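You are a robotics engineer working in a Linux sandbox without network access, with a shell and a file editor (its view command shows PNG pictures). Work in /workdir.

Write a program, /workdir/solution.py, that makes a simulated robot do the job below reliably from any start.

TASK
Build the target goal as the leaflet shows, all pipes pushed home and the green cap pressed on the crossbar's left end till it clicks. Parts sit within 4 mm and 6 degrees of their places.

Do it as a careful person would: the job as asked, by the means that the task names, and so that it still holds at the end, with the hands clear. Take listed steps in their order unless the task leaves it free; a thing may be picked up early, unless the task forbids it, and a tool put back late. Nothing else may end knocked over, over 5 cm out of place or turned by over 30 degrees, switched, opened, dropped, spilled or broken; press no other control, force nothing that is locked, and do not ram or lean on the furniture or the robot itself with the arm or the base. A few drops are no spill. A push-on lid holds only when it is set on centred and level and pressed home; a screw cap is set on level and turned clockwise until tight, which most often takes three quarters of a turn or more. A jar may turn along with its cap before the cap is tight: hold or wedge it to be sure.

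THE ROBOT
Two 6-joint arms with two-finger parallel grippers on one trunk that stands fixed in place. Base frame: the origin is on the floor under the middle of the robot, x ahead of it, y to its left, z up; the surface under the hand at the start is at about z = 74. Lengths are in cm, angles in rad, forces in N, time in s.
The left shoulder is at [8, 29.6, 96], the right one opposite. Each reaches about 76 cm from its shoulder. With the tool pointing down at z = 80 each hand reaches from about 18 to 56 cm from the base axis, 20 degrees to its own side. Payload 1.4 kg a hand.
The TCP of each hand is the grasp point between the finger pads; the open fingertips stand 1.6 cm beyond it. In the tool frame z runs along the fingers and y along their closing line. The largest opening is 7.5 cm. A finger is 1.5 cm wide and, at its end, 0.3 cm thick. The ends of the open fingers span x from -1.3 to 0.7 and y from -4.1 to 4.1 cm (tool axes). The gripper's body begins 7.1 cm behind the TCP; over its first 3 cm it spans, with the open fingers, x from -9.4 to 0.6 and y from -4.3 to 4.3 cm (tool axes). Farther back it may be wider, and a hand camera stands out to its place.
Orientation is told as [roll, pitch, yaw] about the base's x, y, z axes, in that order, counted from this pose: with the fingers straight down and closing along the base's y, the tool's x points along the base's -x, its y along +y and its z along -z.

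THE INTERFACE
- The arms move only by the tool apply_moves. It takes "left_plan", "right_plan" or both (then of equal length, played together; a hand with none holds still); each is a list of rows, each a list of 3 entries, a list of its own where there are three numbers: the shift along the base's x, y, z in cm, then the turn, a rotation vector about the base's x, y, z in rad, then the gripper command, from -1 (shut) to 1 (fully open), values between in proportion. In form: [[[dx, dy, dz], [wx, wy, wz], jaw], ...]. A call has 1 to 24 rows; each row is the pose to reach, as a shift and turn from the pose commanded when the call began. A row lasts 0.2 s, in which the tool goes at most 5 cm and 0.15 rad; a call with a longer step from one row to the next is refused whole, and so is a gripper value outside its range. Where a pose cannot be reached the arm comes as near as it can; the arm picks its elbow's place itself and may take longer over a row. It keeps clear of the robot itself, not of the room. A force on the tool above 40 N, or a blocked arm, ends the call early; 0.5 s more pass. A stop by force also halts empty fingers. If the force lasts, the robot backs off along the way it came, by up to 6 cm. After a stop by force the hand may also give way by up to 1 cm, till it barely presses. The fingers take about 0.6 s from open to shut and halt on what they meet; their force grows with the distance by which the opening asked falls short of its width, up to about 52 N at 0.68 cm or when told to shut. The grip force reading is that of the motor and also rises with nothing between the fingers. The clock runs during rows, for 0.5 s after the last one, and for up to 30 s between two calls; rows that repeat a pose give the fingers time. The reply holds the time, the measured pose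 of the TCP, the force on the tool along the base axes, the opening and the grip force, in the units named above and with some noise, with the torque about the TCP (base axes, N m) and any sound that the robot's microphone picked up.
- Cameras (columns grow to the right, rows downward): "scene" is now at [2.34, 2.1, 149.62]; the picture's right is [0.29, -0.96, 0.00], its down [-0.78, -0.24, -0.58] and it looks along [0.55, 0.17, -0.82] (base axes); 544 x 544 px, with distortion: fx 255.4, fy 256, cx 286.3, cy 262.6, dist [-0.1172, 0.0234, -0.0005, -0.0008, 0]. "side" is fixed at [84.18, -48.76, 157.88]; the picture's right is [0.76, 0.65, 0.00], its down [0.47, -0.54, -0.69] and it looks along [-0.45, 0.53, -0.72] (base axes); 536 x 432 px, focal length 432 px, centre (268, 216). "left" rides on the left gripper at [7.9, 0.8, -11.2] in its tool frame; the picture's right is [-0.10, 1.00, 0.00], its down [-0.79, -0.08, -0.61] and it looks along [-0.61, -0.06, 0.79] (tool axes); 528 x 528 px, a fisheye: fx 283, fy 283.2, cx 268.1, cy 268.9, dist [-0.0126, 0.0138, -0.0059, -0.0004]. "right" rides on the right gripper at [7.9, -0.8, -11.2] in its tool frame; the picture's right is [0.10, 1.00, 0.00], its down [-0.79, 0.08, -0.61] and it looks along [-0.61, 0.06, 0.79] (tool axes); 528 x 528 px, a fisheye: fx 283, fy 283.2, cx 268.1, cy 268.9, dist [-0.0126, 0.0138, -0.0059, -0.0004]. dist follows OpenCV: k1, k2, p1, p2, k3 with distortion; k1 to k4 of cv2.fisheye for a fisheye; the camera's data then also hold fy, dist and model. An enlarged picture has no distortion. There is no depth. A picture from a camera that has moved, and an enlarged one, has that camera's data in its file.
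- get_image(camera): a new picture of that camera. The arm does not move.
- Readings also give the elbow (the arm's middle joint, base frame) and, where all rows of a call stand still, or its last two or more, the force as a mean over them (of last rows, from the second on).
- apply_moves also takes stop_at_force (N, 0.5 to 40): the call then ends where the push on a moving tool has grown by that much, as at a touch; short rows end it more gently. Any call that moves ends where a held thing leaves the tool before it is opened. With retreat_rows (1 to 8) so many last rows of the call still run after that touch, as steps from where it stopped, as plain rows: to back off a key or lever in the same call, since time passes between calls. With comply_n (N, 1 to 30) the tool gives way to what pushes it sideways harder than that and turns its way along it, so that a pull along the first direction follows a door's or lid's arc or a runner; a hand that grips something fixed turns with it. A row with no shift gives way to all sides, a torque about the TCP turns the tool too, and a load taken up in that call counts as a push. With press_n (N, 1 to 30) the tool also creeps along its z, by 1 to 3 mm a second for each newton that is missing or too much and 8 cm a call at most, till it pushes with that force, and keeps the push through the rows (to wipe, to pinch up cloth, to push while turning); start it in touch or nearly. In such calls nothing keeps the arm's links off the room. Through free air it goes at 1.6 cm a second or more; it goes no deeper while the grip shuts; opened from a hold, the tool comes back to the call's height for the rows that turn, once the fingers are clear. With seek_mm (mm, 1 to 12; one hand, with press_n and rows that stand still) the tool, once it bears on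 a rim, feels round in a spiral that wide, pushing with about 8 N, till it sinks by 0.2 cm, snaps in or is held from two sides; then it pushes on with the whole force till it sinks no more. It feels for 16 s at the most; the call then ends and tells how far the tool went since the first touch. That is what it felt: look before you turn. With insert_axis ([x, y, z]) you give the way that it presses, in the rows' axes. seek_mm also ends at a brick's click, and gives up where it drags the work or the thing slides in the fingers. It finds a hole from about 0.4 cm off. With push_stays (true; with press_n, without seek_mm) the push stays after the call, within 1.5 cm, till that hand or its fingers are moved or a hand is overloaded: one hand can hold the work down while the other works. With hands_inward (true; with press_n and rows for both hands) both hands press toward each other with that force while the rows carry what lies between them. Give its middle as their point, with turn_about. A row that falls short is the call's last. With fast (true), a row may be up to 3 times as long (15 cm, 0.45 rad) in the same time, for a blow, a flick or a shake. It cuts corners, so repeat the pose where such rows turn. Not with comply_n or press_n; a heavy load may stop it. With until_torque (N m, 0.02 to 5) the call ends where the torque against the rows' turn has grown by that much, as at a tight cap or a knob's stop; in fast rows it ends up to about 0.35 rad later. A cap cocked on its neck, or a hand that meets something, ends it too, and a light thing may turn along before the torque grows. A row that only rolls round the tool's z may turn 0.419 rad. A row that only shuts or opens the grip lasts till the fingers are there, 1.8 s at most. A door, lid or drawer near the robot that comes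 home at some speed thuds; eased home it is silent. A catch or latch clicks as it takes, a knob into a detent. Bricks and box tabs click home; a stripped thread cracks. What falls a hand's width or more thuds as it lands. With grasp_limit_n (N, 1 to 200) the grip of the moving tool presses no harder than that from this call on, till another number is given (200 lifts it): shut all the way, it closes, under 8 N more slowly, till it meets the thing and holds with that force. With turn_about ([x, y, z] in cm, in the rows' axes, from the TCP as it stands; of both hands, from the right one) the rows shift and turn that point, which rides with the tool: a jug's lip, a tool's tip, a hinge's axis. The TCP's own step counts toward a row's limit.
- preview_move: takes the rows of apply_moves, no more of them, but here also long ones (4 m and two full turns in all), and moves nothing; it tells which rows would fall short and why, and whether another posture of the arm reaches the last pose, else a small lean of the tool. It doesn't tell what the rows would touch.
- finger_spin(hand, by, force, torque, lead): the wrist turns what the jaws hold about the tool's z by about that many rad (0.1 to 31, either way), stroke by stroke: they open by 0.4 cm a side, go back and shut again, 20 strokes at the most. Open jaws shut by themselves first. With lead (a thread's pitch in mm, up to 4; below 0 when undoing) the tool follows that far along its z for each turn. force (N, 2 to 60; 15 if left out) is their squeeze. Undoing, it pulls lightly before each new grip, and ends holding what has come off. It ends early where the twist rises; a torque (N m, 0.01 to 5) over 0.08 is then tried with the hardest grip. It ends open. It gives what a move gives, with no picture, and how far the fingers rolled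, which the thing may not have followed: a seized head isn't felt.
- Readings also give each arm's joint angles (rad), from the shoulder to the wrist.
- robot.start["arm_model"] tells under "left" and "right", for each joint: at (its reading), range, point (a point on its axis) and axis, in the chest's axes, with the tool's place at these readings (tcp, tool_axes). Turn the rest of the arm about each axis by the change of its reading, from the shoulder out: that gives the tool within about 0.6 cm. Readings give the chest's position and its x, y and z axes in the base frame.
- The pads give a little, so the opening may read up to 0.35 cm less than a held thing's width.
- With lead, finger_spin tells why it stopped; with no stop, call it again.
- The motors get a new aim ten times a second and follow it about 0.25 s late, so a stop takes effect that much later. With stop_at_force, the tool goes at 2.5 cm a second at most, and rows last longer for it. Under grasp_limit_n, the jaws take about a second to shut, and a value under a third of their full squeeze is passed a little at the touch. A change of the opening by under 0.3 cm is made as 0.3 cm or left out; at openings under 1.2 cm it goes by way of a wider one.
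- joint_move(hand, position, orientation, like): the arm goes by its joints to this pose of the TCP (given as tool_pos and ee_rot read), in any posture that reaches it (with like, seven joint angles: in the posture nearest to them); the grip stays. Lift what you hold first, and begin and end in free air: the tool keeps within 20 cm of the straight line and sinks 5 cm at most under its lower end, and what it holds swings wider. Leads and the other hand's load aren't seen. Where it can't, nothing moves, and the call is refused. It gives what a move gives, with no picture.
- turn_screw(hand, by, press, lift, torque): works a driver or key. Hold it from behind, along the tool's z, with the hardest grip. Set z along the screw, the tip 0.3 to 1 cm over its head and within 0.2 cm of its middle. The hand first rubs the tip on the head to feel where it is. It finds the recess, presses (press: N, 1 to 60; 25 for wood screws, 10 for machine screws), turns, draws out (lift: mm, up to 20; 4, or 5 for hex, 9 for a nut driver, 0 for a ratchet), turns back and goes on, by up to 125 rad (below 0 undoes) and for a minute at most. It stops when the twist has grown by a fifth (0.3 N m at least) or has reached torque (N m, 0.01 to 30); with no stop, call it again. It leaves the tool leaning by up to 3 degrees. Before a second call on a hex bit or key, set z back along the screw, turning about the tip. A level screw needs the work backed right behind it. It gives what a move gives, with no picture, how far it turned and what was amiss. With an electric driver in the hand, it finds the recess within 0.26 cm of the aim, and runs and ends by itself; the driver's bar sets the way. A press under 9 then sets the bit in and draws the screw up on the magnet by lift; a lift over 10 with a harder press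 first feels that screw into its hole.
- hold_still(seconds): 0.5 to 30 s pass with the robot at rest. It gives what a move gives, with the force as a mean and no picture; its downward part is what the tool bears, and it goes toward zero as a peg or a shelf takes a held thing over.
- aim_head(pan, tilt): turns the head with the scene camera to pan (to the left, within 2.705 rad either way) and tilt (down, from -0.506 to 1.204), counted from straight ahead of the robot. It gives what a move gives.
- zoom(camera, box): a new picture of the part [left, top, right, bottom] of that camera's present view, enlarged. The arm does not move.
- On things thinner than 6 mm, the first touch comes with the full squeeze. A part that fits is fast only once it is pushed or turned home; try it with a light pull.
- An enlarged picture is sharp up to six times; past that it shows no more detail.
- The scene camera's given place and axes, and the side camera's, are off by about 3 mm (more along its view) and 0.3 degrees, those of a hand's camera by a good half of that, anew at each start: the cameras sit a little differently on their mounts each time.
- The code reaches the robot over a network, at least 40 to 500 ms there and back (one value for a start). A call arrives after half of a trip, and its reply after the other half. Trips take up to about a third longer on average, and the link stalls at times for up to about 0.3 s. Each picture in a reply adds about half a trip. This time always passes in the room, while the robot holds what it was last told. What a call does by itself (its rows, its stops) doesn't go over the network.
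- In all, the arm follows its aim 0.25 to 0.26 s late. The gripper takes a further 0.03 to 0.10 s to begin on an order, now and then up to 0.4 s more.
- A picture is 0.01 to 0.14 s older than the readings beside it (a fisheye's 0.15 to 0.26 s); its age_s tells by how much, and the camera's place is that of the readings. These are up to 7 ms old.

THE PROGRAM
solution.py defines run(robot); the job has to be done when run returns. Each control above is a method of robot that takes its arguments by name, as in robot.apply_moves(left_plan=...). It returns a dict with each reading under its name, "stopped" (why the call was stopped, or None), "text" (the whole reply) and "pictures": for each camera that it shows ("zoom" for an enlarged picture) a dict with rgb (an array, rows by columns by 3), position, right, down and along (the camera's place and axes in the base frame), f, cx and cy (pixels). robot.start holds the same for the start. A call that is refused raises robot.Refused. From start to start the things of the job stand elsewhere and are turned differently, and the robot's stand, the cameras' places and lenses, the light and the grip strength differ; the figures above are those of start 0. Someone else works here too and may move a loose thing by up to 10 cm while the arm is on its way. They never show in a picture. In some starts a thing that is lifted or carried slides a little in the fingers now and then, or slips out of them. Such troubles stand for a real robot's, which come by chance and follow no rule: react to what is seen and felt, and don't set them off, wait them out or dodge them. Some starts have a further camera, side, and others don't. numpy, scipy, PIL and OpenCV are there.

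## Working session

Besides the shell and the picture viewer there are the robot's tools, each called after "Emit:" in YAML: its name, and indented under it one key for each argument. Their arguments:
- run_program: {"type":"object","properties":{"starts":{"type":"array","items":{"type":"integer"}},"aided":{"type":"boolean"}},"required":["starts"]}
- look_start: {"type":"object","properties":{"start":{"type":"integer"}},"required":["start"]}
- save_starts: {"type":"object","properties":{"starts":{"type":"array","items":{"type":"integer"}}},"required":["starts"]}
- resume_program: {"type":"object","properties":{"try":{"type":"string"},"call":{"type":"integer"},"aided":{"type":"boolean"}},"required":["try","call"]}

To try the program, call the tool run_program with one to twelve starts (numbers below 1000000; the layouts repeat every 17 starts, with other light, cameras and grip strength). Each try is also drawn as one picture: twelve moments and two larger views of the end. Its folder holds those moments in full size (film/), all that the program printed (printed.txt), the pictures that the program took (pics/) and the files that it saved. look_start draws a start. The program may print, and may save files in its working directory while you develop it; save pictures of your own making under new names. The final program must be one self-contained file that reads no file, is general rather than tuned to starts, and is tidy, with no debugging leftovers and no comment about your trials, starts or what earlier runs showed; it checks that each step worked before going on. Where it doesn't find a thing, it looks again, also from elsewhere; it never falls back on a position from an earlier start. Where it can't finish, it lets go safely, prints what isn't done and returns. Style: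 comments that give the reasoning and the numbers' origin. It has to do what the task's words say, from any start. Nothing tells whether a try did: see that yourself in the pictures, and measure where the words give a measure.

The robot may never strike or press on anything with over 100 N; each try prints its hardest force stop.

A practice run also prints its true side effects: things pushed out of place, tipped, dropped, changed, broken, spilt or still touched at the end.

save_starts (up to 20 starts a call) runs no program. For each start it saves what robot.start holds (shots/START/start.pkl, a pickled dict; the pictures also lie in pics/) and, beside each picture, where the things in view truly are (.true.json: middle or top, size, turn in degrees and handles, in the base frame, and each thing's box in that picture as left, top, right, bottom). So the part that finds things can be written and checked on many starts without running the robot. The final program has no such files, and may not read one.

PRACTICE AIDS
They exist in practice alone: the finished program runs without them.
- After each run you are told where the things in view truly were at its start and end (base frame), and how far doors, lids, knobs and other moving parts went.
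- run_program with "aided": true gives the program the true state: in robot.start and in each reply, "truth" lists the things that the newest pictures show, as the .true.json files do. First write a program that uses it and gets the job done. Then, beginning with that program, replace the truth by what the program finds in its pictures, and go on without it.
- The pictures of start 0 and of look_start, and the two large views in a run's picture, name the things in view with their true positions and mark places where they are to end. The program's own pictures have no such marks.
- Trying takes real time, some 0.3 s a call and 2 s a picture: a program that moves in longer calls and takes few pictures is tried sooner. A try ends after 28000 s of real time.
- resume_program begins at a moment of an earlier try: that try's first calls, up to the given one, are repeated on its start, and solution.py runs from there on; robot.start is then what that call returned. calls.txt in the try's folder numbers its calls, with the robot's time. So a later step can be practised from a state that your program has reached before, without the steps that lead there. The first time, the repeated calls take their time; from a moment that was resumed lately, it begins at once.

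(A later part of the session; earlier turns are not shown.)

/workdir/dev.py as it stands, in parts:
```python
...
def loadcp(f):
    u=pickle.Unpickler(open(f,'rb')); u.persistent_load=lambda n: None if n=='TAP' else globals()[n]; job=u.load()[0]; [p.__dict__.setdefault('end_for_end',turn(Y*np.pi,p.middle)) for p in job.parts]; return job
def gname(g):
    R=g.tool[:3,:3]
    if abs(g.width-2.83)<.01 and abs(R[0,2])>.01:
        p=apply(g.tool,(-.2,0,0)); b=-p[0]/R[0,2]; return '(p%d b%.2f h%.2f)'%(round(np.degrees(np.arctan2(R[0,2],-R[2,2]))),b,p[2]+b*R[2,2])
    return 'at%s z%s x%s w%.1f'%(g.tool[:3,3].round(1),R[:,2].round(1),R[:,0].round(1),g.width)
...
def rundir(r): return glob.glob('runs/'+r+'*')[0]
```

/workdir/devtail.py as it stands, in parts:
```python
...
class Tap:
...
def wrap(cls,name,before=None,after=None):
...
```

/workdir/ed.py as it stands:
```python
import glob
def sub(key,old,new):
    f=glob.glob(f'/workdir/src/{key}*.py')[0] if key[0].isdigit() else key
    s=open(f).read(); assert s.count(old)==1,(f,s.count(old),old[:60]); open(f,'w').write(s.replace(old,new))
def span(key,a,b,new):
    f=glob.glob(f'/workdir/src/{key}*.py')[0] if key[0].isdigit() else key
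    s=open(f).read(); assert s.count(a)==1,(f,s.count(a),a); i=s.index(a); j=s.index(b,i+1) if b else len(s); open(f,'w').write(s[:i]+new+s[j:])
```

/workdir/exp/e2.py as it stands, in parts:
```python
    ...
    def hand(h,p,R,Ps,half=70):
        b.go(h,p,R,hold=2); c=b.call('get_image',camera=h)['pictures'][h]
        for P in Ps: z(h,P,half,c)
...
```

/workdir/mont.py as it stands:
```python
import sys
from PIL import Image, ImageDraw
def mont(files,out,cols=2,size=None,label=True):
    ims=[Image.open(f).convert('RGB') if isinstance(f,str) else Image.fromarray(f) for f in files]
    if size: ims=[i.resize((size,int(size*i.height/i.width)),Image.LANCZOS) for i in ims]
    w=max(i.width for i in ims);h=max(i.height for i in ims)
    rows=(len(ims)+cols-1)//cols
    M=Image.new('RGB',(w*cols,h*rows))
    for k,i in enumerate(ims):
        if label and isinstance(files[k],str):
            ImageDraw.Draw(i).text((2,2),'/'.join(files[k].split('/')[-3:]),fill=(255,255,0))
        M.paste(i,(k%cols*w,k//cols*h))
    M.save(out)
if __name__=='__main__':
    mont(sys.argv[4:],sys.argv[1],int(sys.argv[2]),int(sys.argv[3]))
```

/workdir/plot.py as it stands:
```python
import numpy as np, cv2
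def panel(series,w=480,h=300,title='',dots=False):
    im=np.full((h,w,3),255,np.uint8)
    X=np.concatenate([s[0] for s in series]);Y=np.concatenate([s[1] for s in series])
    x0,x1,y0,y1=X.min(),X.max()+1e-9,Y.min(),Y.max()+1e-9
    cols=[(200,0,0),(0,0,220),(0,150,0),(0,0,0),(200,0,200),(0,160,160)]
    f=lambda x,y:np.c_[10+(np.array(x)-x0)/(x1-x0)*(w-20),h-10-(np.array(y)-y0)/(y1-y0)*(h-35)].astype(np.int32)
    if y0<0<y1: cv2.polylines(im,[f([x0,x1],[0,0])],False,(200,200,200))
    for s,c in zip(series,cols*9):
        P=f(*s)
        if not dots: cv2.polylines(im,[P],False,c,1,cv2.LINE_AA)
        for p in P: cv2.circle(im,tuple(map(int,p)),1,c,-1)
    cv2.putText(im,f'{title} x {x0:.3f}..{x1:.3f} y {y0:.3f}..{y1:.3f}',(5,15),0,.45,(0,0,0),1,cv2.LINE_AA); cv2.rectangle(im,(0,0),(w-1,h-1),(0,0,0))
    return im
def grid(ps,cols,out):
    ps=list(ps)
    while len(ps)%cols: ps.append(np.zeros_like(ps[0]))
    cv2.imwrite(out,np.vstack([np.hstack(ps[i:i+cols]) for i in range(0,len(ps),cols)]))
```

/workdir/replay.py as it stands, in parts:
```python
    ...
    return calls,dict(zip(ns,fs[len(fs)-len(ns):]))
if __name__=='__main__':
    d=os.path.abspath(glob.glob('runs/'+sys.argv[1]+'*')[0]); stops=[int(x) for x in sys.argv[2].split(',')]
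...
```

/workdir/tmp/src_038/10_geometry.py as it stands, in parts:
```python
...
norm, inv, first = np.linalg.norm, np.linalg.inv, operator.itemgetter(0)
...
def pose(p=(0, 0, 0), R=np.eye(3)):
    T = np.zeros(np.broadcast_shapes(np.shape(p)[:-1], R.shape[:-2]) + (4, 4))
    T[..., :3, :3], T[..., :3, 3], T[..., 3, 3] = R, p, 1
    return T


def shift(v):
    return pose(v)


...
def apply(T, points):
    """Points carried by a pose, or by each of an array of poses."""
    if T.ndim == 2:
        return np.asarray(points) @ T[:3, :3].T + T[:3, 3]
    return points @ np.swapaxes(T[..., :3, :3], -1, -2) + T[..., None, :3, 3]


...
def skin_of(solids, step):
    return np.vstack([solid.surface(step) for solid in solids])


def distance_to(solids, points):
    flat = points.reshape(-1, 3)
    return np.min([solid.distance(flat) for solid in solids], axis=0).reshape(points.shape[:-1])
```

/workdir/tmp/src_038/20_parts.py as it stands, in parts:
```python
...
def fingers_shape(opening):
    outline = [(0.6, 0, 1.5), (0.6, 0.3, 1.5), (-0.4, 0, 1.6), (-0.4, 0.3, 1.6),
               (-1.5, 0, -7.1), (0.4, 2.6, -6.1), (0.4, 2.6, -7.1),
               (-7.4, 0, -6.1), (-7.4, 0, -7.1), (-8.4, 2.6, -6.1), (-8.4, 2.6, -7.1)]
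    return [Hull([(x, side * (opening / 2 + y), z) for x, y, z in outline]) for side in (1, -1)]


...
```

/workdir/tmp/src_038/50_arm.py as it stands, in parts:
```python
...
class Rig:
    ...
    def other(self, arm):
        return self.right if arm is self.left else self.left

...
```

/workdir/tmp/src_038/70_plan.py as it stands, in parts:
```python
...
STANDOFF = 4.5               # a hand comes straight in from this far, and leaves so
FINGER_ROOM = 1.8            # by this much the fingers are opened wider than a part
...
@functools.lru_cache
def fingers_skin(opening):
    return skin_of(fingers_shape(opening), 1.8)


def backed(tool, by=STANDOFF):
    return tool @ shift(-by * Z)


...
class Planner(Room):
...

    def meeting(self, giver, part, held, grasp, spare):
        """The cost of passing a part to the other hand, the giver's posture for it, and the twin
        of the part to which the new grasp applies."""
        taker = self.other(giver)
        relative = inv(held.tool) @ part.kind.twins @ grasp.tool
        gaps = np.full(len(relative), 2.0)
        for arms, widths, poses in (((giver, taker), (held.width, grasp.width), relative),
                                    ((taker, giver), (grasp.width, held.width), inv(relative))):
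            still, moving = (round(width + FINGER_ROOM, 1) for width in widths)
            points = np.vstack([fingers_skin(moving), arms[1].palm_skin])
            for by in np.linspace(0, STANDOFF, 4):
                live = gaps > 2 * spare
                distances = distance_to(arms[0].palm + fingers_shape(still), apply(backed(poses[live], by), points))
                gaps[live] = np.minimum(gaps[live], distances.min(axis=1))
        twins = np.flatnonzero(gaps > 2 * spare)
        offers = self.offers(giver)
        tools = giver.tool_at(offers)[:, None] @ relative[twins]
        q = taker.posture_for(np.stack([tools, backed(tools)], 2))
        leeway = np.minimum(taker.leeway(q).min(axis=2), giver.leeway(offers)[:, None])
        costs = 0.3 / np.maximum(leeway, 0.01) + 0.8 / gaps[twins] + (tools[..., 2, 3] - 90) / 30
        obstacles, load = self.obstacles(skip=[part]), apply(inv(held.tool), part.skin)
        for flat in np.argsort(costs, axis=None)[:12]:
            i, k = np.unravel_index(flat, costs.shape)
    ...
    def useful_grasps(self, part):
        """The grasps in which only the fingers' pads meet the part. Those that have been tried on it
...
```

View /workdir/tmp/m.png

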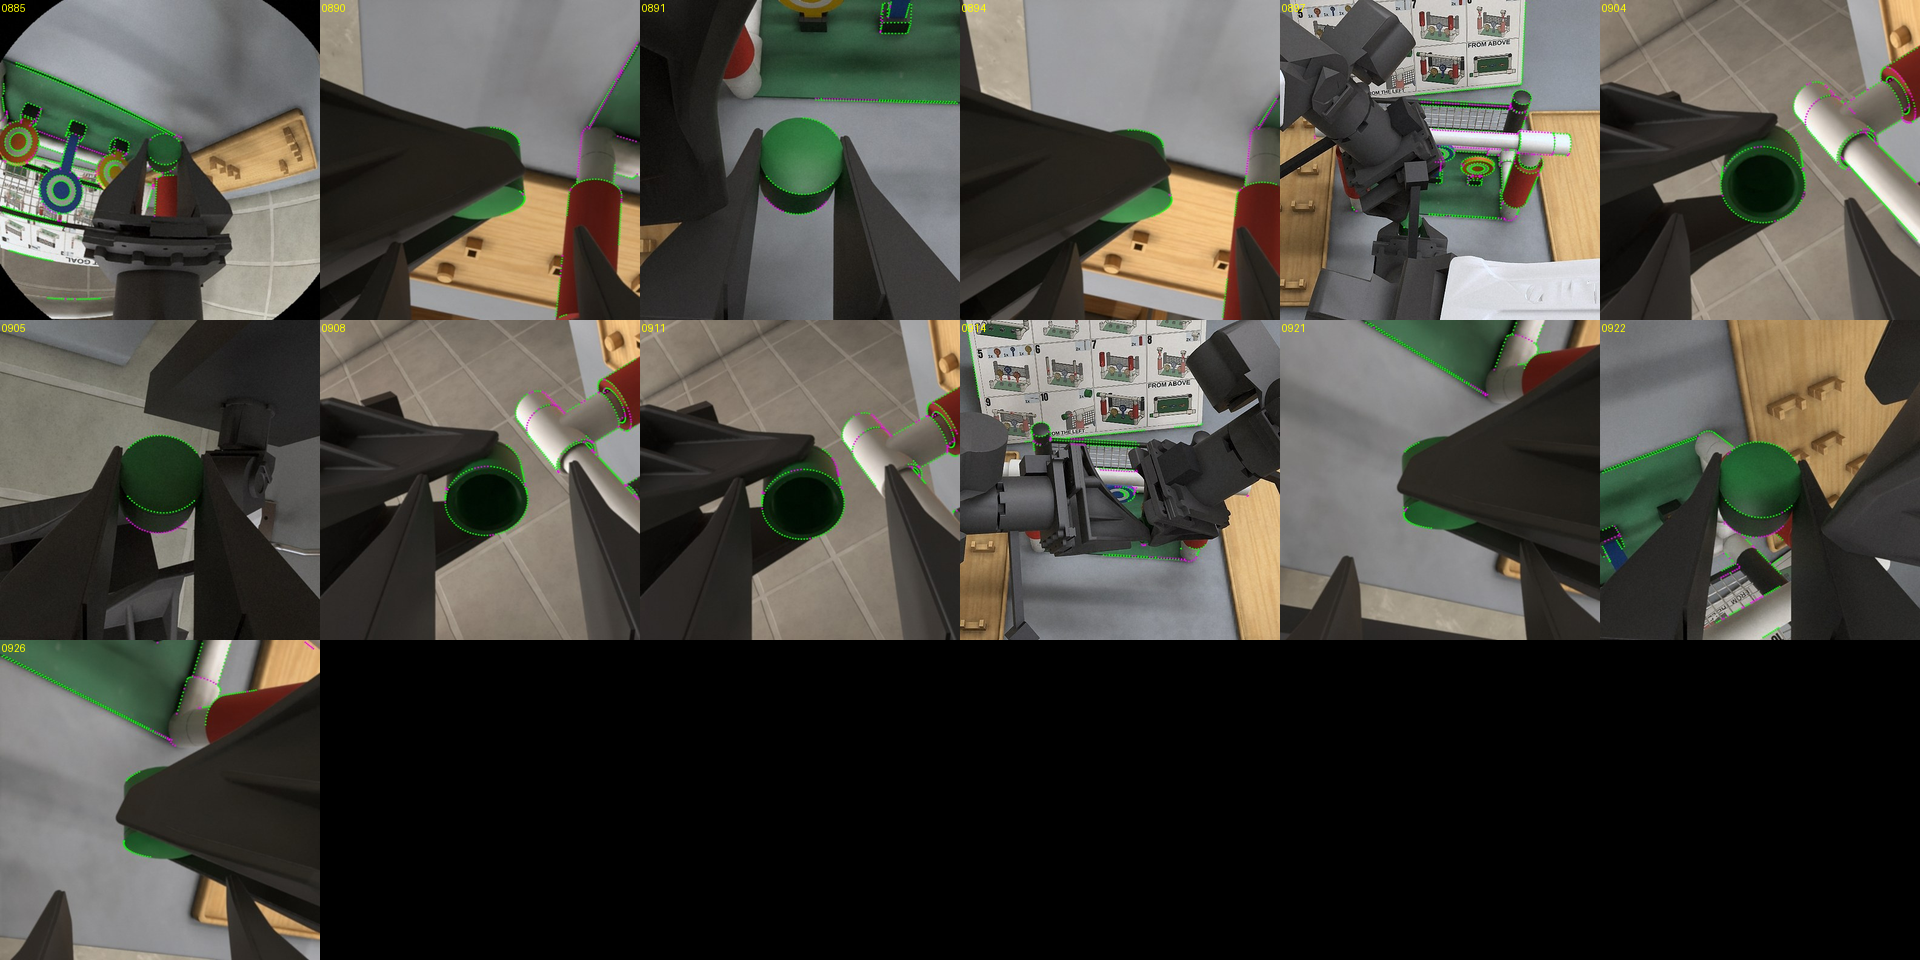

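```bash
cd /workdir && sed -n '/^class Hull/,$p' src/10_geometry.py; cat > tmp/hk_ho.py <<'E'
def _dense(s,arm,part,grasp,hand=None):
    giver=part.holder; tool=part.pose@grasp.tool
    rel=inv(giver.hand.pose)@tool
    pts=skin_of(fingers_shape(round(grasp.width+FINGER_ROOM,1)),.15); o=[]
    for still in (giver.opening,giver.opening+FINGER_ROOM):
        o.append(min(distance_to(fingers_shape(round(still,1)),apply(backed(rel,by),pts)).min() for by in np.linspace(0,4.5,31)))
    shut=skin_of(fingers_shape(round(grasp.width,1)),.15)
    o.append(distance_to(fingers_shape(round(giver.opening,1)),apply(rel,shut)).min())
    o.append(min(distance_to(fingers_shape(round(giver.opening+FINGER_ROOM,1)),apply(shift(by*Z)@rel,shut)).min() for by in np.linspace(0,4.5,31)))
    return np.array(o),rel
def _rb(s,arm,part,grasp):
    if part.holder:
        o,rel=_dense(s,arm,part,grasp)
        print('#%d'%Tap.n,part.name,'in(shut giver, open giver) close out',o,flush=True)
        pickle.dump((part.name,inv(part.value),part.holder.width,grasp.tool,grasp.width),open('/workdir/tmp/ho_%s_%d.pkl'%(sys.argv[1],Tap.n),'wb'))
wrap(Worker,'reach',before=_rb)
E
(HOOK=tmp/hk_ho.py timeout 550 python3 - 039_start147 892,895,909,927,970 < replay.py > tmp/b1.txt 2>&1 &); HOOK=tmp/hk_ho.py timeout 550 python3 - 039_start143 268,270,282,324,412 < replay.py 2>&1 | tail -20; tail -20 tmp/b1.txt
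```

```text
class Hull:
    """A convex solid with the given corners."""

    def __init__(self, corners, colour=None):
        self.corners, self.colour = np.array(corners, float), colour
        hull = ConvexHull(self.corners)
        planes = np.unique(hull.equations.round(6), axis=0)
        self.normals, self.offsets = planes[:, :3], planes[:, 3]
        self.creases = []
        for i, neighbours in enumerate(hull.neighbors):
            for j in neighbours:
                m, n = hull.equations[i, :3], hull.equations[j, :3]
                if i < j and m @ n < 0.999:
                    a, b = self.corners[np.intersect1d(hull.simplices[i], hull.simplices[j])]
                    self.creases.append((a, b, m, n))
        self.triangles = self.corners[hull.simplices]
        self.centre = self.corners.mean(axis=0)
        self.reach = norm(self.corners - self.centre, axis=1).max()

    def edges(self, eye, step):
        for a, b, m, n in self.creases:
            facing = (eye - a) @ m > 0, (eye - a) @ n > 0
            if any(facing) and not (all(facing) and m @ n > 0.5):     # blunt creases don't show
                yield a + spread(norm(b - a), step) * (b - a), unit(b - a), m + n, not all(facing)

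    def hides(self, points, eye, grow):
        height = points @ self.normals.T + self.offsets - grow
        rate = (eye - points) @ self.normals.T + 1e-9
        t = -height / rate
        return (np.maximum(np.where(rate < 0, t, 0).max(axis=1), 0)
                < np.minimum(np.where(rate > 0, t, 1).min(axis=1), 1))

    def distance(self, points):
        return (points @ self.normals.T + self.offsets).max(axis=1)

    def surface(self, step):
        lines = [a + spread(norm(b - a), step, 0) * (b - a) for a, b, _, _ in self.creases]
        return np.vstack([self.corners, self.triangles.mean(axis=1)] + lines)


def box(xs, ys, zs, colour=None):
    return Hull(list(itertools.product(xs, ys, zs)), colour)


def skin_of(solids, step):
    return np.vstack([solid.surface(step) for solid in solids])


def distance_to(solids, points):
    flat = points.reshape(-1, 3)
    return np.min([solid.distance(flat) for solid in solids], axis=0).reshape(points.shape[:-1])


#248 black cap in(shut giver, open giver) close out [1.18 1.3  0.41 0.43]
#263 black cap in(shut giver, open giver) close out [0.08 0.45 0.12 0.32]
#275 black cap in(shut giver, open giver) close out [0.2  0.57 0.15 0.58]
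#286 black cap in(shut giver, open giver) close out [-0.04  0.34 -0.06  0.14]
#299 black cap in(shut giver, open giver) close out [0.21 0.58 0.16 0.59]
#310 black cap in(shut giver, open giver) close out [-0.04  0.33 -0.06  0.16]
#360 black cap in(shut giver, open giver) close out [1.3  1.42 0.52 0.65]
#378 black cap in(shut giver, open giver) close out [0.02 0.36 0.05 0.23]
#397 black cap in(shut giver, open giver) close out [-0.1   0.51  0.1   0.4 ]
#887 green cap in(shut giver, open giver) close out [-0.14  0.46 -0.08 -0.14]
#901 green cap in(shut giver, open giver) close out [-0.16  0.69  0.07  0.69]
#918 green cap in(shut giver, open giver) close out [-0.18  0.53 -0.01 -0.06]
#934 green cap in(shut giver, open giver) close out [-0.17  0.54  0.06  0.77]
#947 green cap in(shut giver, open giver) close out [-0.24  0.47 -0.    0.71]
#960 green cap in(shut giver, open giver) close out [-0.49  0.1  -0.17  0.24]
```

```bash
cd /workdir && python3 - <<'E'
from ed import *
span('70','''    def meeting(self, giver, part, held, grasp, spare):''','''        twins = np.flatnonzero(gaps > 2 * spare)''','''    def meeting(self, giver, part, held, grasp, spare):
        """The cost of passing a part to the other hand, the giver's posture for it, and the twin
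        of the part to which the new grasp applies."""
        taker = self.other(giver)
        relative = inv(held.tool) @ part.kind.twins @ grasp.tool
        gaps = np.full(len(relative), 2.0)
        # Each hand in turn is shut while the other comes or goes open, and shuts or opens beside it.
        for arms, (still, moving), poses in (((giver, taker), (held.width, grasp.width), relative),
                                             ((taker, giver), (grasp.width, held.width), inv(relative))):
            for by, wider in [(0, 0), *itertools.product(np.linspace(0, STANDOFF, 5), [FINGER_ROOM])]:
                points = np.vstack([fingers_skin(moving + wider, 0.5), arms[1].palm_skin])
                live = gaps > 2 * spare
                distances = distance_to(arms[0].palm + fingers_shape(still), apply(backed(poses[live], by), points))
                gaps[live] = np.minimum(gaps[live], distances.min(axis=1) * (1 if wider else 2))
''')
sub('70','''def fingers_skin(opening):
    return skin_of(fingers_shape(opening), 1.8)''','''def fingers_skin(opening, spacing=1.8):
    return skin_of(fingers_shape(opening), spacing)''')
E
cat > tmp/ho1.py <<'E'
from dev import *
def dense(held,hw,tool,w):
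    rel=inv(held)@tool; pts=fingers_skin(w+FINGER_ROOM,.15); shut=fingers_skin(w,.15)
    return np.array([min(distance_to(fingers_shape(hw),apply(backed(rel,by),pts)).min() for by in np.linspace(0,4.5,16)),
     distance_to(fingers_shape(hw),apply(rel,shut)).min(),
     min(distance_to(fingers_shape(w),apply(backed(inv(rel),by),fingers_skin(hw+FINGER_ROOM,.15))).min() for by in np.linspace(0,4.5,16))])
if __name__=='__main__':
    job=loadcp(rundir('039_start143')+'/cp_0230.pkl'); cap=[p for p in job.parts if p.name=='black cap'][0]
    G=[g for g in job.useful_grasps(cap)]; G=[g for g in G if 'b0.9' in gname(g) and 'h1.00' in gname(g) or 'h1.25' in gname(g) or 'p49' in gname(g)]
    print(' '*20,*['%9s'%gname(g)[1:11].replace(' b0','') for g in G])
    for a in G:
        row=[]
        for b in G:
            o=[]
            for T in cap.kind.twins[[4,5,6,7,8,16,17,18,19,20]]:
                rel=inv(a.tool)@T@b.tool
                if distance_to(job.left.palm,apply(rel,job.left.palm_skin)).min()<.3: continue
                o.append(dense(a.tool,a.width,T@b.tool,b.width))
            o=max(o,key=lambda d:min(d*(1,2,1)),default=None); row.append('%4.1f/%4.1f'%(min(o[0],o[2]),o[1]) if o is not None and o.min()>0 else '    -    ')
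        print('%20s'%gname(a),*row,flush=True)
E
python3 - < tmp/ho1.py
```

```text
                       p-90.75   p-75.75   p-60.75   p-45.75   p-30.75   p-15.75   p15.75    p30.75    p45.75    p60.75    p75.75    p90.75    p49.75    p49.97  p49 b1.20    p120.90   p150.90   p-150.9   p-120.9
  (p-90 b0.75 h1.25)     -         -         -         -         -         -      0.4/ 0.3  0.4/ 0.4  0.2/ 0.1     -         -         -      0.3/ 0.2  0.3/ 0.2  0.3/ 0.3     -         -         -         -    
  (p-75 b0.75 h1.25)     -         -         -         -         -         -      0.1/ 0.1  0.1/ 0.2     -         -         -         -         -      0.1/ 0.2  0.2/ 0.1     -         -         -         -    
  (p-60 b0.75 h1.25)     -         -         -         -         -         -         -         -         -         -         -         -         -         -         -         -         -         -         -    
  (p-45 b0.75 h1.25)     -         -         -         -         -         -         -         -         -         -         -         -         -         -         -         -         -      0.2/ 0.2     -    
  (p-30 b0.75 h1.25)     -         -         -         -         -         -         -         -         -         -         -         -         -         -         -         -         -      0.4/ 0.4  0.1/ 0.1
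  (p-15 b0.75 h1.25)     -         -         -         -         -         -         -         -         -         -         -         -         -         -         -         -      0.3/ 0.1  0.7/ 0.6  0.5/ 0.4
   (p15 b0.75 h1.25)  0.4/ 0.4  0.1/ 0.1     -         -         -         -         -         -         -         -         -         -         -         -         -         -      0.6/ 0.5  1.3/ 0.8  0.9/ 0.7
   (p30 b0.75 h1.25)  0.4/ 0.4  0.1/ 0.1     -         -         -         -         -         -         -         -         -         -         -         -         -         -      0.5/ 0.5  1.6/ 0.9  1.0/ 0.8
   (p45 b0.75 h1.25)  0.2/ 0.1     -         -         -         -         -         -         -         -         -         -         -         -         -         -         -      0.4/ 0.4  1.4/ 0.8  1.1/ 0.7
   (p60 b0.75 h1.25)     -         -         -         -         -         -         -         -         -         -         -         -         -         -         -         -      0.2/ 0.1  1.0/ 0.7  0.8/ 0.6
   (p75 b0.75 h1.25)     -         -         -         -         -         -         -         -         -         -         -         -         -         -         -         -      0.0/ 0.1  0.7/ 0.6  0.4/ 0.4
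   (p90 b0.75 h1.25)     -         -         -         -         -         -         -         -         -         -         -         -         -         -         -         -         -      0.5/ 0.4  0.1/ 0.2
   (p49 b0.75 h1.50)  0.3/ 0.3     -         -         -         -         -         -         -         -         -         -         -         -         -         -         -      0.5/ 0.5  1.4/ 0.8  1.2/ 0.7
   (p49 b0.97 h1.50)  0.3/ 0.2  0.1/ 0.1     -         -         -         -         -         -         -         -         -         -         -         -         -      0.0/ 0.1  0.5/ 0.5  1.4/ 0.9  1.2/ 0.8
   (p49 b1.20 h1.50)  0.3/ 0.3  0.2/ 0.1     -         -         -         -         -         -         -         -         -         -         -         -         -      0.0/ 0.1  0.5/ 0.4  1.4/ 0.9  1.1/ 0.8
  (p120 b0.90 h1.00)     -         -         -         -         -         -         -         -         -         -         -         -         -      0.0/ 0.1  0.0/ 0.1     -         -         -         -    
  (p150 b0.90 h1.00)     -         -         -         -         -      0.3/ 0.1  0.6/ 0.4  0.5/ 0.4  0.4/ 0.3  0.2/ 0.1  0.0/ 0.1     -      0.5/ 0.4  0.5/ 0.4  0.5/ 0.4     -         -         -         -    
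 (p-150 b0.90 h1.00)     -         -         -      0.2/ 0.3  0.4/ 0.5  0.7/ 0.6  1.3/ 0.8  1.6/ 0.9  1.4/ 0.9  1.0/ 0.8  0.7/ 0.6  0.5/ 0.5  1.4/ 0.9  1.4/ 1.0  1.4/ 0.9     -         -         -         -    
 (p-120 b0.90 h1.00)     -         -         -         -      0.1/ 0.1  0.5/ 0.4  0.9/ 0.7  1.0/ 0.7  1.1/ 0.7  0.8/ 0.6  0.4/ 0.4  0.1/ 0.2  1.2/ 0.7  1.2/ 0.7  1.1/ 0.8     -         -         -         -    
```

```bash
cd /workdir; ls; wc -l src/*; cat build.sh; cat dry.sh
```

```text
build.sh
capstate.py
dev.py
devtail.py
dimfit.py
dry.py
dry.sh
ed.py
exp
fin.py
hist.py
lg.sh
mont.py
pics
plot.py
replay.py
resume.txt
runs
shots
solution.py
src
start0
tmp
   248 src/10_geometry.py
   194 src/20_parts.py
   167 src/30_belief.py
   401 src/40_vision.py
    86 src/45_kinematics.py
   215 src/50_arm.py
   234 src/60_room.py
   355 src/70_plan.py
   651 src/80_job.py
  2551 total
#!/bin/bash
# build.sh [experiment]  -> solution.py
cd /workdir
if [ -z "$1" ]; then cat src/*.py > solution.py; else cat src/*.py devtail.py exp/$1.py > solution.py; fi
python3 -c "import ast;ast.parse(open('/workdir/solution.py').read())"
cd /workdir; (python3 - 0 1 2 3 4 5 6 7 < dry.py > tmp/d1.txt 2>&1 & python3 - 8 9 10 11 12 13 14 15 16 < dry.py > tmp/d2.txt 2>&1; wait); cat tmp/d1.txt tmp/d2.txt | sed -e 's/pick//g' -e 's/ fit//g' -e 's/ | /|/g' -e 's/ pass/>/g' -e 's/ \(1[0-9]\|2[0-9]\)\/[6-9][0-9]//g' -e 's/|[0-9]*\([a-z]\):/|\1/g' -e 's/ zl.*//'
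```

```bash
cd /workdir; cat src/70_plan.py
```

```text
# ======================================================================================
# Planning: clear paths, grasps, and the way of a part from hand to hand to its seat.
# ======================================================================================

CLUTTER = 77.0               # top of the trays' rims, cradles and holders
UNSEEN = box((15, 100), (-80, 80), (TABLE, 86.5))    # as high as the tallest part stands
STANDOFF = 4.5               # a hand comes straight in from this far, and leaves so
FINGER_ROOM = 1.8            # by this much the fingers are opened wider than a part
REGRASP = 3.0                # the cost of a change of grasp; an easy posture costs about 0.5
AMPLE = 4.0                  # wider gaps are not worked out
SHYNESS = 1.2                # the robot keeps its arms farther apart than their shapes need
# More and more random postures are tried as waypoints, with less and less asked of a path:
# their number, the least heights of the fingers and of the arm, and the least gap.
EFFORTS = ((0, (81, 81), 2.5), (50, (81, 80), 2.2), (120, (79, 78), 1.0), (200, (78, 77), 0.2))
PARKED = np.array([-0.15, -0.6, 1.2, 1.2, np.pi / 2, 0])


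def cheapest_path(costs, true_cost):
    """The cheapest path from node 0 to node 1. The given costs are hopeful; an edge's true
    cost is only worked out once it lies on the best path."""
    checked = set()
    while True:
        total, before = dijkstra(costs, indices=0, return_predecessors=True)
        if np.isinf(total[1]):
            return None
        path = [1]
        while path[0] != 0:
            path.insert(0, int(before[path[0]]))
        fresh = [edge for edge in itertools.pairwise(path) if edge not in checked]
        if not fresh:
            return path
        for edge in fresh:
            checked.add(edge)
            costs[edge] = true_cost(*edge)
            if np.isinf(costs[edge]):
                break


@functools.lru_cache
def fingers_skin(opening, spacing=1.8):
    return skin_of(fingers_shape(opening), spacing)


def backed(tool, by=STANDOFF):
    return tool @ shift(-by * Z)


def peril(tools):
    """How far a thing would fall from these poses, against the room it has to roll toward the robot."""
    return (tools[..., 2, 3] - TABLE) / np.maximum(tools[..., 0, 3] - PLATFORM, 3)


class Planner(Room):
    def obstacles(self, skip=(), arms=()):
        """Parts at rest, the robot's body and the named arms with their loads, as (pose, solids)."""
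        parts = [p for p in self.parts if p.known or p.hints]       # a lost part may still be there
        parts = [p for p in parts if p not in skip and (p.holder is None or p.holder in arms)]
        fixed = ROBOT_BODY if self.known else ROBOT_BODY + [UNSEEN]
        return ([(p.pose, p.solids) for p in parts] + [(np.eye(4), fixed)] + self.stands
                + [body for arm in arms for body in arm.bodies()])

    def gaps(self, arm, q, opening, obstacles, load=None):
        """For each posture: the lowest height of fingers and load, that of the rest of the arm, and
        the gaps to the wall, from load to arm, and to each obstacle. `load` gives the points of a
        held part in the tool frame."""
        tips = fingers_skin(round(opening, 1))
        tips = tips if load is None else np.vstack([tips, load])
        points = [apply(arm.tool_at(q), np.vstack([tips, arm.palm_skin]))]
        radii = [np.zeros(len(tips)), np.full(len(arm.palm_skin), 0.5)]
        for a, b, radius in arm.limbs(q):
            n = int(norm(b[0] - a[0]) / 4) + 2
            points.append(np.linspace(a, b, n, axis=1)[:, 1:])
            radii.append(np.full(n - 1, radius + 0.7))
        points, radii, n = np.concatenate(points, axis=1), np.concatenate(radii), len(tips)
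        heights, to_wall = points[..., 2] - radii, self.wall - points[..., 1] - radii
        gaps = np.full((len(q), 4 + len(obstacles)), AMPLE)
        gaps[:, :3] = np.c_[heights[:, :n].min(axis=1), heights[:, n:].min(axis=1), to_wall.min(axis=1)]
        if load is not None:     # a long part can reach back to the arm that carries it
            gaps[:, 3] = np.min([distance_to_line(points[:, :n], a[:, None], b[:, None]) - radius - 1
                                 for a, b, radius in arm.limbs(q)], axis=(0, 2))
        low, high = (points - radii[:, None]).min(axis=(0, 1)), (points + radii[:, None]).max(axis=(0, 1))
        squares = np.sum(points ** 2, axis=2)
        for column, (T, solids) in zip(gaps.T[4:], obstacles):
            for solid in solids:
                centre, reach = apply(T, solid.centre), solid.reach + AMPLE
                if norm(centre - np.clip(centre, low, high)) < reach:
                    i, k = np.nonzero(squares - 2 * points @ centre + centre @ centre < (reach + radii) ** 2)
                    if len(i):
                        np.minimum.at(column, i, solid.distance(apply(inv(T), points[i, k])) - radii[k])
        return gaps

    def clearance(self, *details):
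        """As gaps(), in short: the least of the gaps, then the two heights."""
        gaps = self.gaps(*details)
        return np.c_[gaps[:, 2:].min(axis=1), gaps[:, :2]]

    def path(self, arm, goal, effort=len(EFFORTS)):
        """Postures, a row apart, that take an arm to a posture and are clear of everything."""
        obstacles = self.obstacles(arms=[self.other(arm)])
        load = apply(arm.part.value, arm.part.skin) if arm.part else None
        opening = arm.opening if arm.part else max(arm.opening, arm.jaw)
        ends = np.array([arm.q, goal])
        # Near its ends a path may be as tight as they are, but it may touch only what they touch.
        at_ends = self.gaps(arm, ends, opening, obstacles, load)
        things = at_ends[:, 2:-2]
        things[:] = np.minimum(things, np.maximum(things.min(axis=1, keepdims=True), 0.75))
        # The likely ways out from either end: backward, up, toward the shoulder or to its side.
        exits = arm.posture_for(np.array([
            shift(by) @ T for T in arm.tool_at(ends) for home in [unit((arm.base - T[:3, 3]) * (1, 1, 0))]
            for by in (-STANDOFF * T[:3, 2], 4 * Z, 14 * Z, 24 * Z, 14 * home + 2 * Z, 15 * arm.side * Y + 2 * Z)]))
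        # A cap that slips out bounces about as far as it has fallen, so it is carried low.
        bouncy = arm.part and "cap" in arm.part.name
        if bouncy:
            exits = np.vstack([exits, self.low_postures(arm, *ends)])

        def toll(q):
            return np.maximum(peril(arm.tool_at(q)), 0.1) if bouncy else np.ones(len(q))

        for count, heights, room in EFFORTS[:effort]:
            wanted = np.r_[heights, [room] * things.shape[1], [room + SHYNESS] * 2]

            def clear(q):
                away = norm((q[:, None] - ends) * LEVERS, axis=2)
                needed = (at_ends - 0.25 + min(room, 1) / 10 * away[..., None]).min(axis=1)
                return np.all(self.gaps(arm, q, opening, obstacles, load) >= np.minimum(needed, wanted), axis=1)

            def true_cost(i, j):
                line = np.linspace(nodes[i], nodes[j], int(lengths[i, j] / 1.5) + 2)
                return lengths[i, j] * toll(line).mean() if clear(line[1::4]).all() and clear(line).all() else np.inf

            shares = np.clip(self.rng.uniform(-0.25, 1.25, (count, 1)), 0, 1)
            # Leaning the shoulder back or stretching the elbow lifts the hand.
            stray = self.rng.normal((0, -0.15, -0.1, 0.1, 0, 0), (0.25, 0.25, 0.3, 0.35, 0.3, 0.4), (count, 6))
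            nodes = ends[0] + shares * (ends[1] - ends[0]) + stray * self.rng.uniform(0.1, 1.3, (count, 1))
            nodes = np.vstack([ends, exits, nodes])
            nodes = nodes[(arm.leeway(nodes) > 0.04) & clear(nodes) | (np.arange(len(nodes)) < 2)]
            lengths = norm((nodes[:, None] - nodes) * LEVERS, axis=2) + 1
            if path := cheapest_path(lengths * np.add.outer(toll(nodes), toll(nodes)) / 2, true_cost):
                marks = np.r_[0, np.cumsum(lengths[path[:-1], path[1:]])]
                shares = np.linspace(0, 1, int(marks[-1] / 3.2) + 4)[1:]
                eased = marks[-1] * (shares - 0.7 * np.sin(2 * np.pi * shares) / (2 * np.pi))
                eased = np.sort(np.r_[eased, marks[1:-1]])
                return np.array([np.interp(eased, marks, q) for q in nodes[path].T]).T
        return None

    def low_postures(self, arm, start, goal, count=600):
        """Random postures that have the hand low over the table, near the way between two others."""
        shares = np.clip(self.rng.uniform(-0.2, 1.4, (2, count, 1)), 0, 1)
        along, turned = arm.tool_at(start + shares * (goal - start))
        places = np.c_[self.rng.normal(along[:, :2, 3], 5), CLUTTER + self.rng.uniform(6, 9, count)]
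        strays = Rotation.from_rotvec(self.rng.normal(0, (0.3, 0.3, 0.5), (count, 3))).as_matrix()
        return arm.posture_for(pose(places, strays @ turned[:, :3, :3]))

    def travel(self, arm, goal):
        postures = self.path(arm, goal)
        if postures is None:
            raise Setback(f"no clear path for the {arm.name} arm")
        self.follow(arm, postures)

    def park(self, arm):
        """Raises an arm over its own shoulder, out of the way of the other and of the head's view."""
        if np.abs(arm.q - PARKED).max() > 0.1:
            self.travel(arm, PARKED)

    def stance(self, arm, part, grasp, T, lift, obstacles, floor=0.0, spare=0.14, push=0.0):
        """The cost of holding a part with a grasp at pose T, of moving it by `lift` from there and
        of pushing it the other way; and the twin of the pose that does it best."""
        tools = T @ part.kind.twins @ grasp.tool
        way = np.linspace(0 * lift, lift, int(norm(lift) / 4) + 2)
        q = arm.posture_for(np.stack([shift(by) @ tools for by in way] + [backed(tools)], 1))
        force = np.minimum(arm.strength(q[:, 0], -unit(lift), T[:3, 3]), push)
        strain = force[:, None] * arm.strain(q[:, 0], -unit(lift), T[:3, 3])
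        pushing = q[:, 0] + strain
        leeway = np.minimum(arm.leeway(q).min(axis=1), arm.leeway(pushing) + 0.1)
        costs = (grasp.cost + 0.15 / np.maximum(leeway, 0.01) + 0.1 * np.abs(q[:, 0, 4] - np.pi / 2)
                 + norm(strain, axis=1) + (push - force) ** 2 / 30)
        # The robot refuses a command that would take the hand into its body, even as a push.
        refused = distance_to(ROBOT_BODY, apply(arm.tool_at(pushing), arm.outline)).min(axis=1) < 1 + 7 * spare
        order = [k for k in np.argsort(costs) if leeway[k] > spare and not refused[k]]
        for some in filter(None, (order[:4], order[4:])):
            wide, shut = (self.clearance(arm, q[some].reshape(-1, 6), grasp.width + extra, obstacles)
                          .reshape(len(some), -1, 3).min(axis=1) for extra in (FINGER_ROOM, 0))
            gaps, tips, body = wide.T
            total = costs[some] + 0.4 / np.maximum(gaps, 0.01) + np.maximum(floor + 0.3 - tips, 0)
            total += 3 * np.maximum(CLUTTER + 1 - body, 0) ** 2
            total[(gaps < 2 * spare) | (shut[:, 0] < spare - 0.14)] = np.inf
            total[(tips < floor - 1.4 + 5 * spare) | (body < TABLE)] = np.inf
            if np.isfinite(total.min()):
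                return total.min(), part.kind.twins[some[total.argmin()]]
        return np.inf, None

    def meeting(self, giver, part, held, grasp, spare):
        """The cost of passing a part to the other hand, the giver's posture for it, and the twin
        of the part to which the new grasp applies."""
        taker = self.other(giver)
        relative = inv(held.tool) @ part.kind.twins @ grasp.tool
        gaps = np.full(len(relative), 2.0)
        # Each hand in turn is shut while the other comes or goes open, and shuts or opens beside it.
        for arms, (still, moving), poses in (((giver, taker), (held.width, grasp.width), relative),
                                             ((taker, giver), (grasp.width, held.width), inv(relative))):
            for by, wider in [(0, 0), *itertools.product(np.linspace(0, STANDOFF, 5), [FINGER_ROOM])]:
                points = np.vstack([fingers_skin(moving + wider, 0.5), arms[1].palm_skin])
                live = gaps > 2 * spare
                distances = distance_to(arms[0].palm + fingers_shape(still), apply(backed(poses[live], by), points))
                gaps[live] = np.minimum(gaps[live], distances.min(axis=1) * (1 if wider else 2))
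        twins = np.flatnonzero(gaps > 2 * spare)
        offers = self.offers(giver)
        tools = giver.tool_at(offers)[:, None] @ relative[twins]
        q = taker.posture_for(np.stack([tools, backed(tools)], 2))
        leeway = np.minimum(taker.leeway(q).min(axis=2), giver.leeway(offers)[:, None])
        costs = 0.3 / np.maximum(leeway, 0.01) + 0.8 / gaps[twins] + (tools[..., 2, 3] - 90) / 30
        obstacles, load = self.obstacles(skip=[part]), apply(inv(held.tool), part.skin)
        for flat in np.argsort(costs, axis=None)[:12]:
            i, k = np.unravel_index(flat, costs.shape)
            if leeway[i, k] < spare + 0.06:
                break
            if (self.clearance(giver, offers[i:i + 1], held.width, obstacles, load) < (2.5, 81, 81)).any():
                continue
            around = obstacles + giver.bodies(offers[i])[1:]
            if (self.clearance(taker, q[i, k], grasp.width + FINGER_ROOM, around) > (1.5, 80, 80)).all():
                limbs = taker.bodies(q[i, k, 0])[1:]
                if self.clearance(giver, offers[i:i + 1], held.width, limbs, load)[0, 0] > 1:
                    return costs[i, k], offers[i], part.kind.twins[twins[k]]
        return np.inf, None, None

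    @functools.lru_cache
    def offers(self, arm):
        """Random easy postures that hold something out between the two shoulders."""
        rng = np.random.default_rng(1)
        places = rng.uniform((25, -10, 86), (46, 10, 112), (12000, 3))
        tools = pose(places, Rotation.from_quat(rng.normal(size=(len(places), 4))).as_matrix())
        q = arm.inverse(np.stack([tools, backed(tools)], 1))
        return q[arm.leeway(q).min(axis=1) > 0.25, 0][:500]

    def useful_grasps(self, part):
        """The grasps in which only the fingers' pads meet the part. Those that have been tried on it
        cost more, so that no step goes wrong in the same way over and over."""
        result = []
        for grasp in part.kind.grasps:
            fingers = fingers_skin(round(grasp.width + FINGER_ROOM, 1))
            tools = np.array([backed(grasp.tool, by) for by in (0, 2, STANDOFF)])
            if (distance_to(part.solids, apply(tools, fingers)).min() > 0.3
                    and distance_to(self.left.palm, apply(inv(tools), part.skin)).min() > 0.8):
                tries = sum(tool is grasp.tool for tool in part.tried)
                result.append(grasp._replace(cost=grasp.cost + tries ** 2))
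        return result

    def route(self, part, seat, margin=0.14):
        """The next move on the cheapest way of a part to its seat:
        ("pick", arm, grasp, twin), ("pass", posture, grasp, twin), ("put", pose) or ("fit", twin)."""
        holds = [(arm, grasp) for arm in self.arms for grasp in self.useful_grasps(part)]
        spots = self.free_spots(part, UPRIGHT) if part.reach < 6.2 and "target" not in part.name else []
        nodes = [part.holder and (part.holder, Grasp(inv(part.value), part.holder.width, 0)), None, *holds, *spots]
        obstacles = self.obstacles(skip=[part])
        costs, moves = np.full((len(nodes),) * 2, np.inf), {}
        in_hand = [i for i, node in enumerate(nodes) if isinstance(node, tuple)]

        def spare(i):
            """A planned grasp needs more to spare than the present one, as it won't come out exactly."""
            return margin if i else margin / 2

        for i in in_hand:
            arm, grasp = nodes[i]
            if not part.holder:
                costs[0, i], twin = self.stance(arm, part, grasp, part.pose, self.lift(part), obstacles,
                                                self.floor(part), spare(0))
                moves[0, i] = "pick", arm, grasp, twin
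            if arm.name in seat.hands:
                costs[i, 1], twin = self.stance(arm, part, grasp, seat.pose, seat.lift, obstacles,
                                                spare=spare(i), push=seat.force)
                moves[i, 1] = "fit", twin
            for j in in_hand:
                if j and nodes[j][0] is not arm:
                    costs[i, j] = REGRASP + 2 + nodes[j][1].cost
            for j, spot in enumerate(spots, 2 + len(holds)):
                cost, twin = self.stance(arm, part, grasp, spot, 3 * Z, obstacles, TABLE + 0.9, spare(i))
                if twin is not None:
                    costs[i, j], costs[j, i] = cost + REGRASP, cost if i else np.inf
                    moves[i, j] = "put", spot @ twin

        def true_cost(i, j):
            if i in in_hand and j in in_hand:
                cost, posture, twin = self.meeting(nodes[i][0], part, nodes[i][1], nodes[j][1], spare(i))
                moves[i, j] = "pass", posture, nodes[j][1], twin
                return costs[i, j] + max(cost - 1.8, 0)
            return costs[i, j]

        path = cheapest_path(costs, true_cost)
        if path:
            return moves[0, path[1]]
        if margin > 0.1:
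            return self.route(part, seat, 0.05)
        if part.hints:           # it may have been mistaken for something else
            part.lose()
        raise Setback(f"no way to bring the {part.name} to its place")

    @staticmethod
    def lift(part):
        """How a part is lifted clear of its pegs, holder or cradles."""
        return Z * (8 if part.name == "net" else 4.5)

    @staticmethod
    def floor(part):
        """The height of the table or tray on which a part lies."""
        return min(apply(part.pose, part.skin)[:, 2].min(), TRAY)

    def free_spots(self, part, rest):
        """Poses on the bare table in front of the frame where a part can be set down."""
        points = apply(rest, part.skin)
        rest = shift((*-apply(rest, part.middle)[:2], TABLE - points[:, 2].min())) @ rest
        yaws = (0,) if part.round and abs(rest[2, 2]) > 0.5 else (-45, 0, 45, 90)
        for x, y in itertools.product((-14, -17, -11), (0, 4, -4)):
            spots = [pose((*self.frame.centre[:2] + (x, y), 0), rot(Z * yaw * DEG)) @ rest for yaw in yaws]
            spots = [spot for spot in spots if all(distance_to(solids, apply(inv(T) @ spot, part.skin)).min() > 2
                                                   for T, solids in self.obstacles(skip=[part]))]
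            if spots:
                return spots
        return []

    def face(self, arm, point, avoid, also=(), lowest=80, nearest=0):
        """Takes an arm to where its camera sees a point well, clear of `also` too and above the height
        `lowest`; if possible across the directions to `avoid`, and from no closer than `nearest`.
        Tells whether it could."""
        yaw, dip, distance, up, aside, roll = np.array(list(itertools.product(
            np.arange(-150, 151, 15) * DEG, np.array([12, 25, 40, 60]) * DEG, (19, 25, 33, 44),
            (-0.3, 0.05), (-0.45, 0, 0.45), (-1.2, 0, 1.2)))).T
        # The line of sight passes the fingertips on the camera's side, so they hide nothing.
        sights = tool_axes(yaw, np.pi / 2 - dip)
        R = sights @ spin(Z, roll) @ spin(-Y, up) @ spin(X, aside)
        eyes = point - distance[:, None] * sights[..., 2]
        q = arm.posture_for(pose(eyes - R @ arm.camera.value[:3, 3], R))
        leeway = arm.leeway(q)
        costs = distance / 25 + 0.1 / np.maximum(leeway, 0.01) + np.abs(dip - 0.4) + 0.3 * np.abs(aside)
        costs += 2.5 * np.sum((sights[..., 2] @ unit(np.atleast_2d(avoid)).T) ** 2, axis=1) + 2 * (distance < nearest)
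        costs += self.setbacks * np.cos(2 * yaw + 4 * dip + self.rng.uniform(0, 7)) / 4     # try elsewhere
        obstacles = self.obstacles(arms=[self.other(arm)])
        blockers = [(*obstacle, 0.2) for obstacle in obstacles]
        # The point lies within a part, so it is places just in front of it that have to be in sight.
        marks = np.array([(0, 0, -3.5), (1, 1.3, -3.5), (1, -1.3, -3.5), (-1.5, 0, -3.5)])
        order = [k for k in np.argsort(costs) if leeway[k] > 0.12]
        cut_off = []
        for some in (order[k:k + 30] for k in range(0, len(order), 30)):
            for k, room in zip(some, self.clearance(arm, q[some], arm.jaw, [*obstacles, *also])):
                hopeless = len(cut_off) > 4 or any(norm(eyes[k] - eye) < 12 for eye in cut_off)
                if (hopeless or (room < (2.4, lowest, lowest)).any()
                        or hidden(point + marks @ sights[k].T, eyes[k], blockers).any()):
                    continue
                postures = self.path(arm, q[k], effort=2)
                if postures is not None:
                    self.follow(arm, postures)
                    return True
                cut_off.append(eyes[k])
        return False
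```

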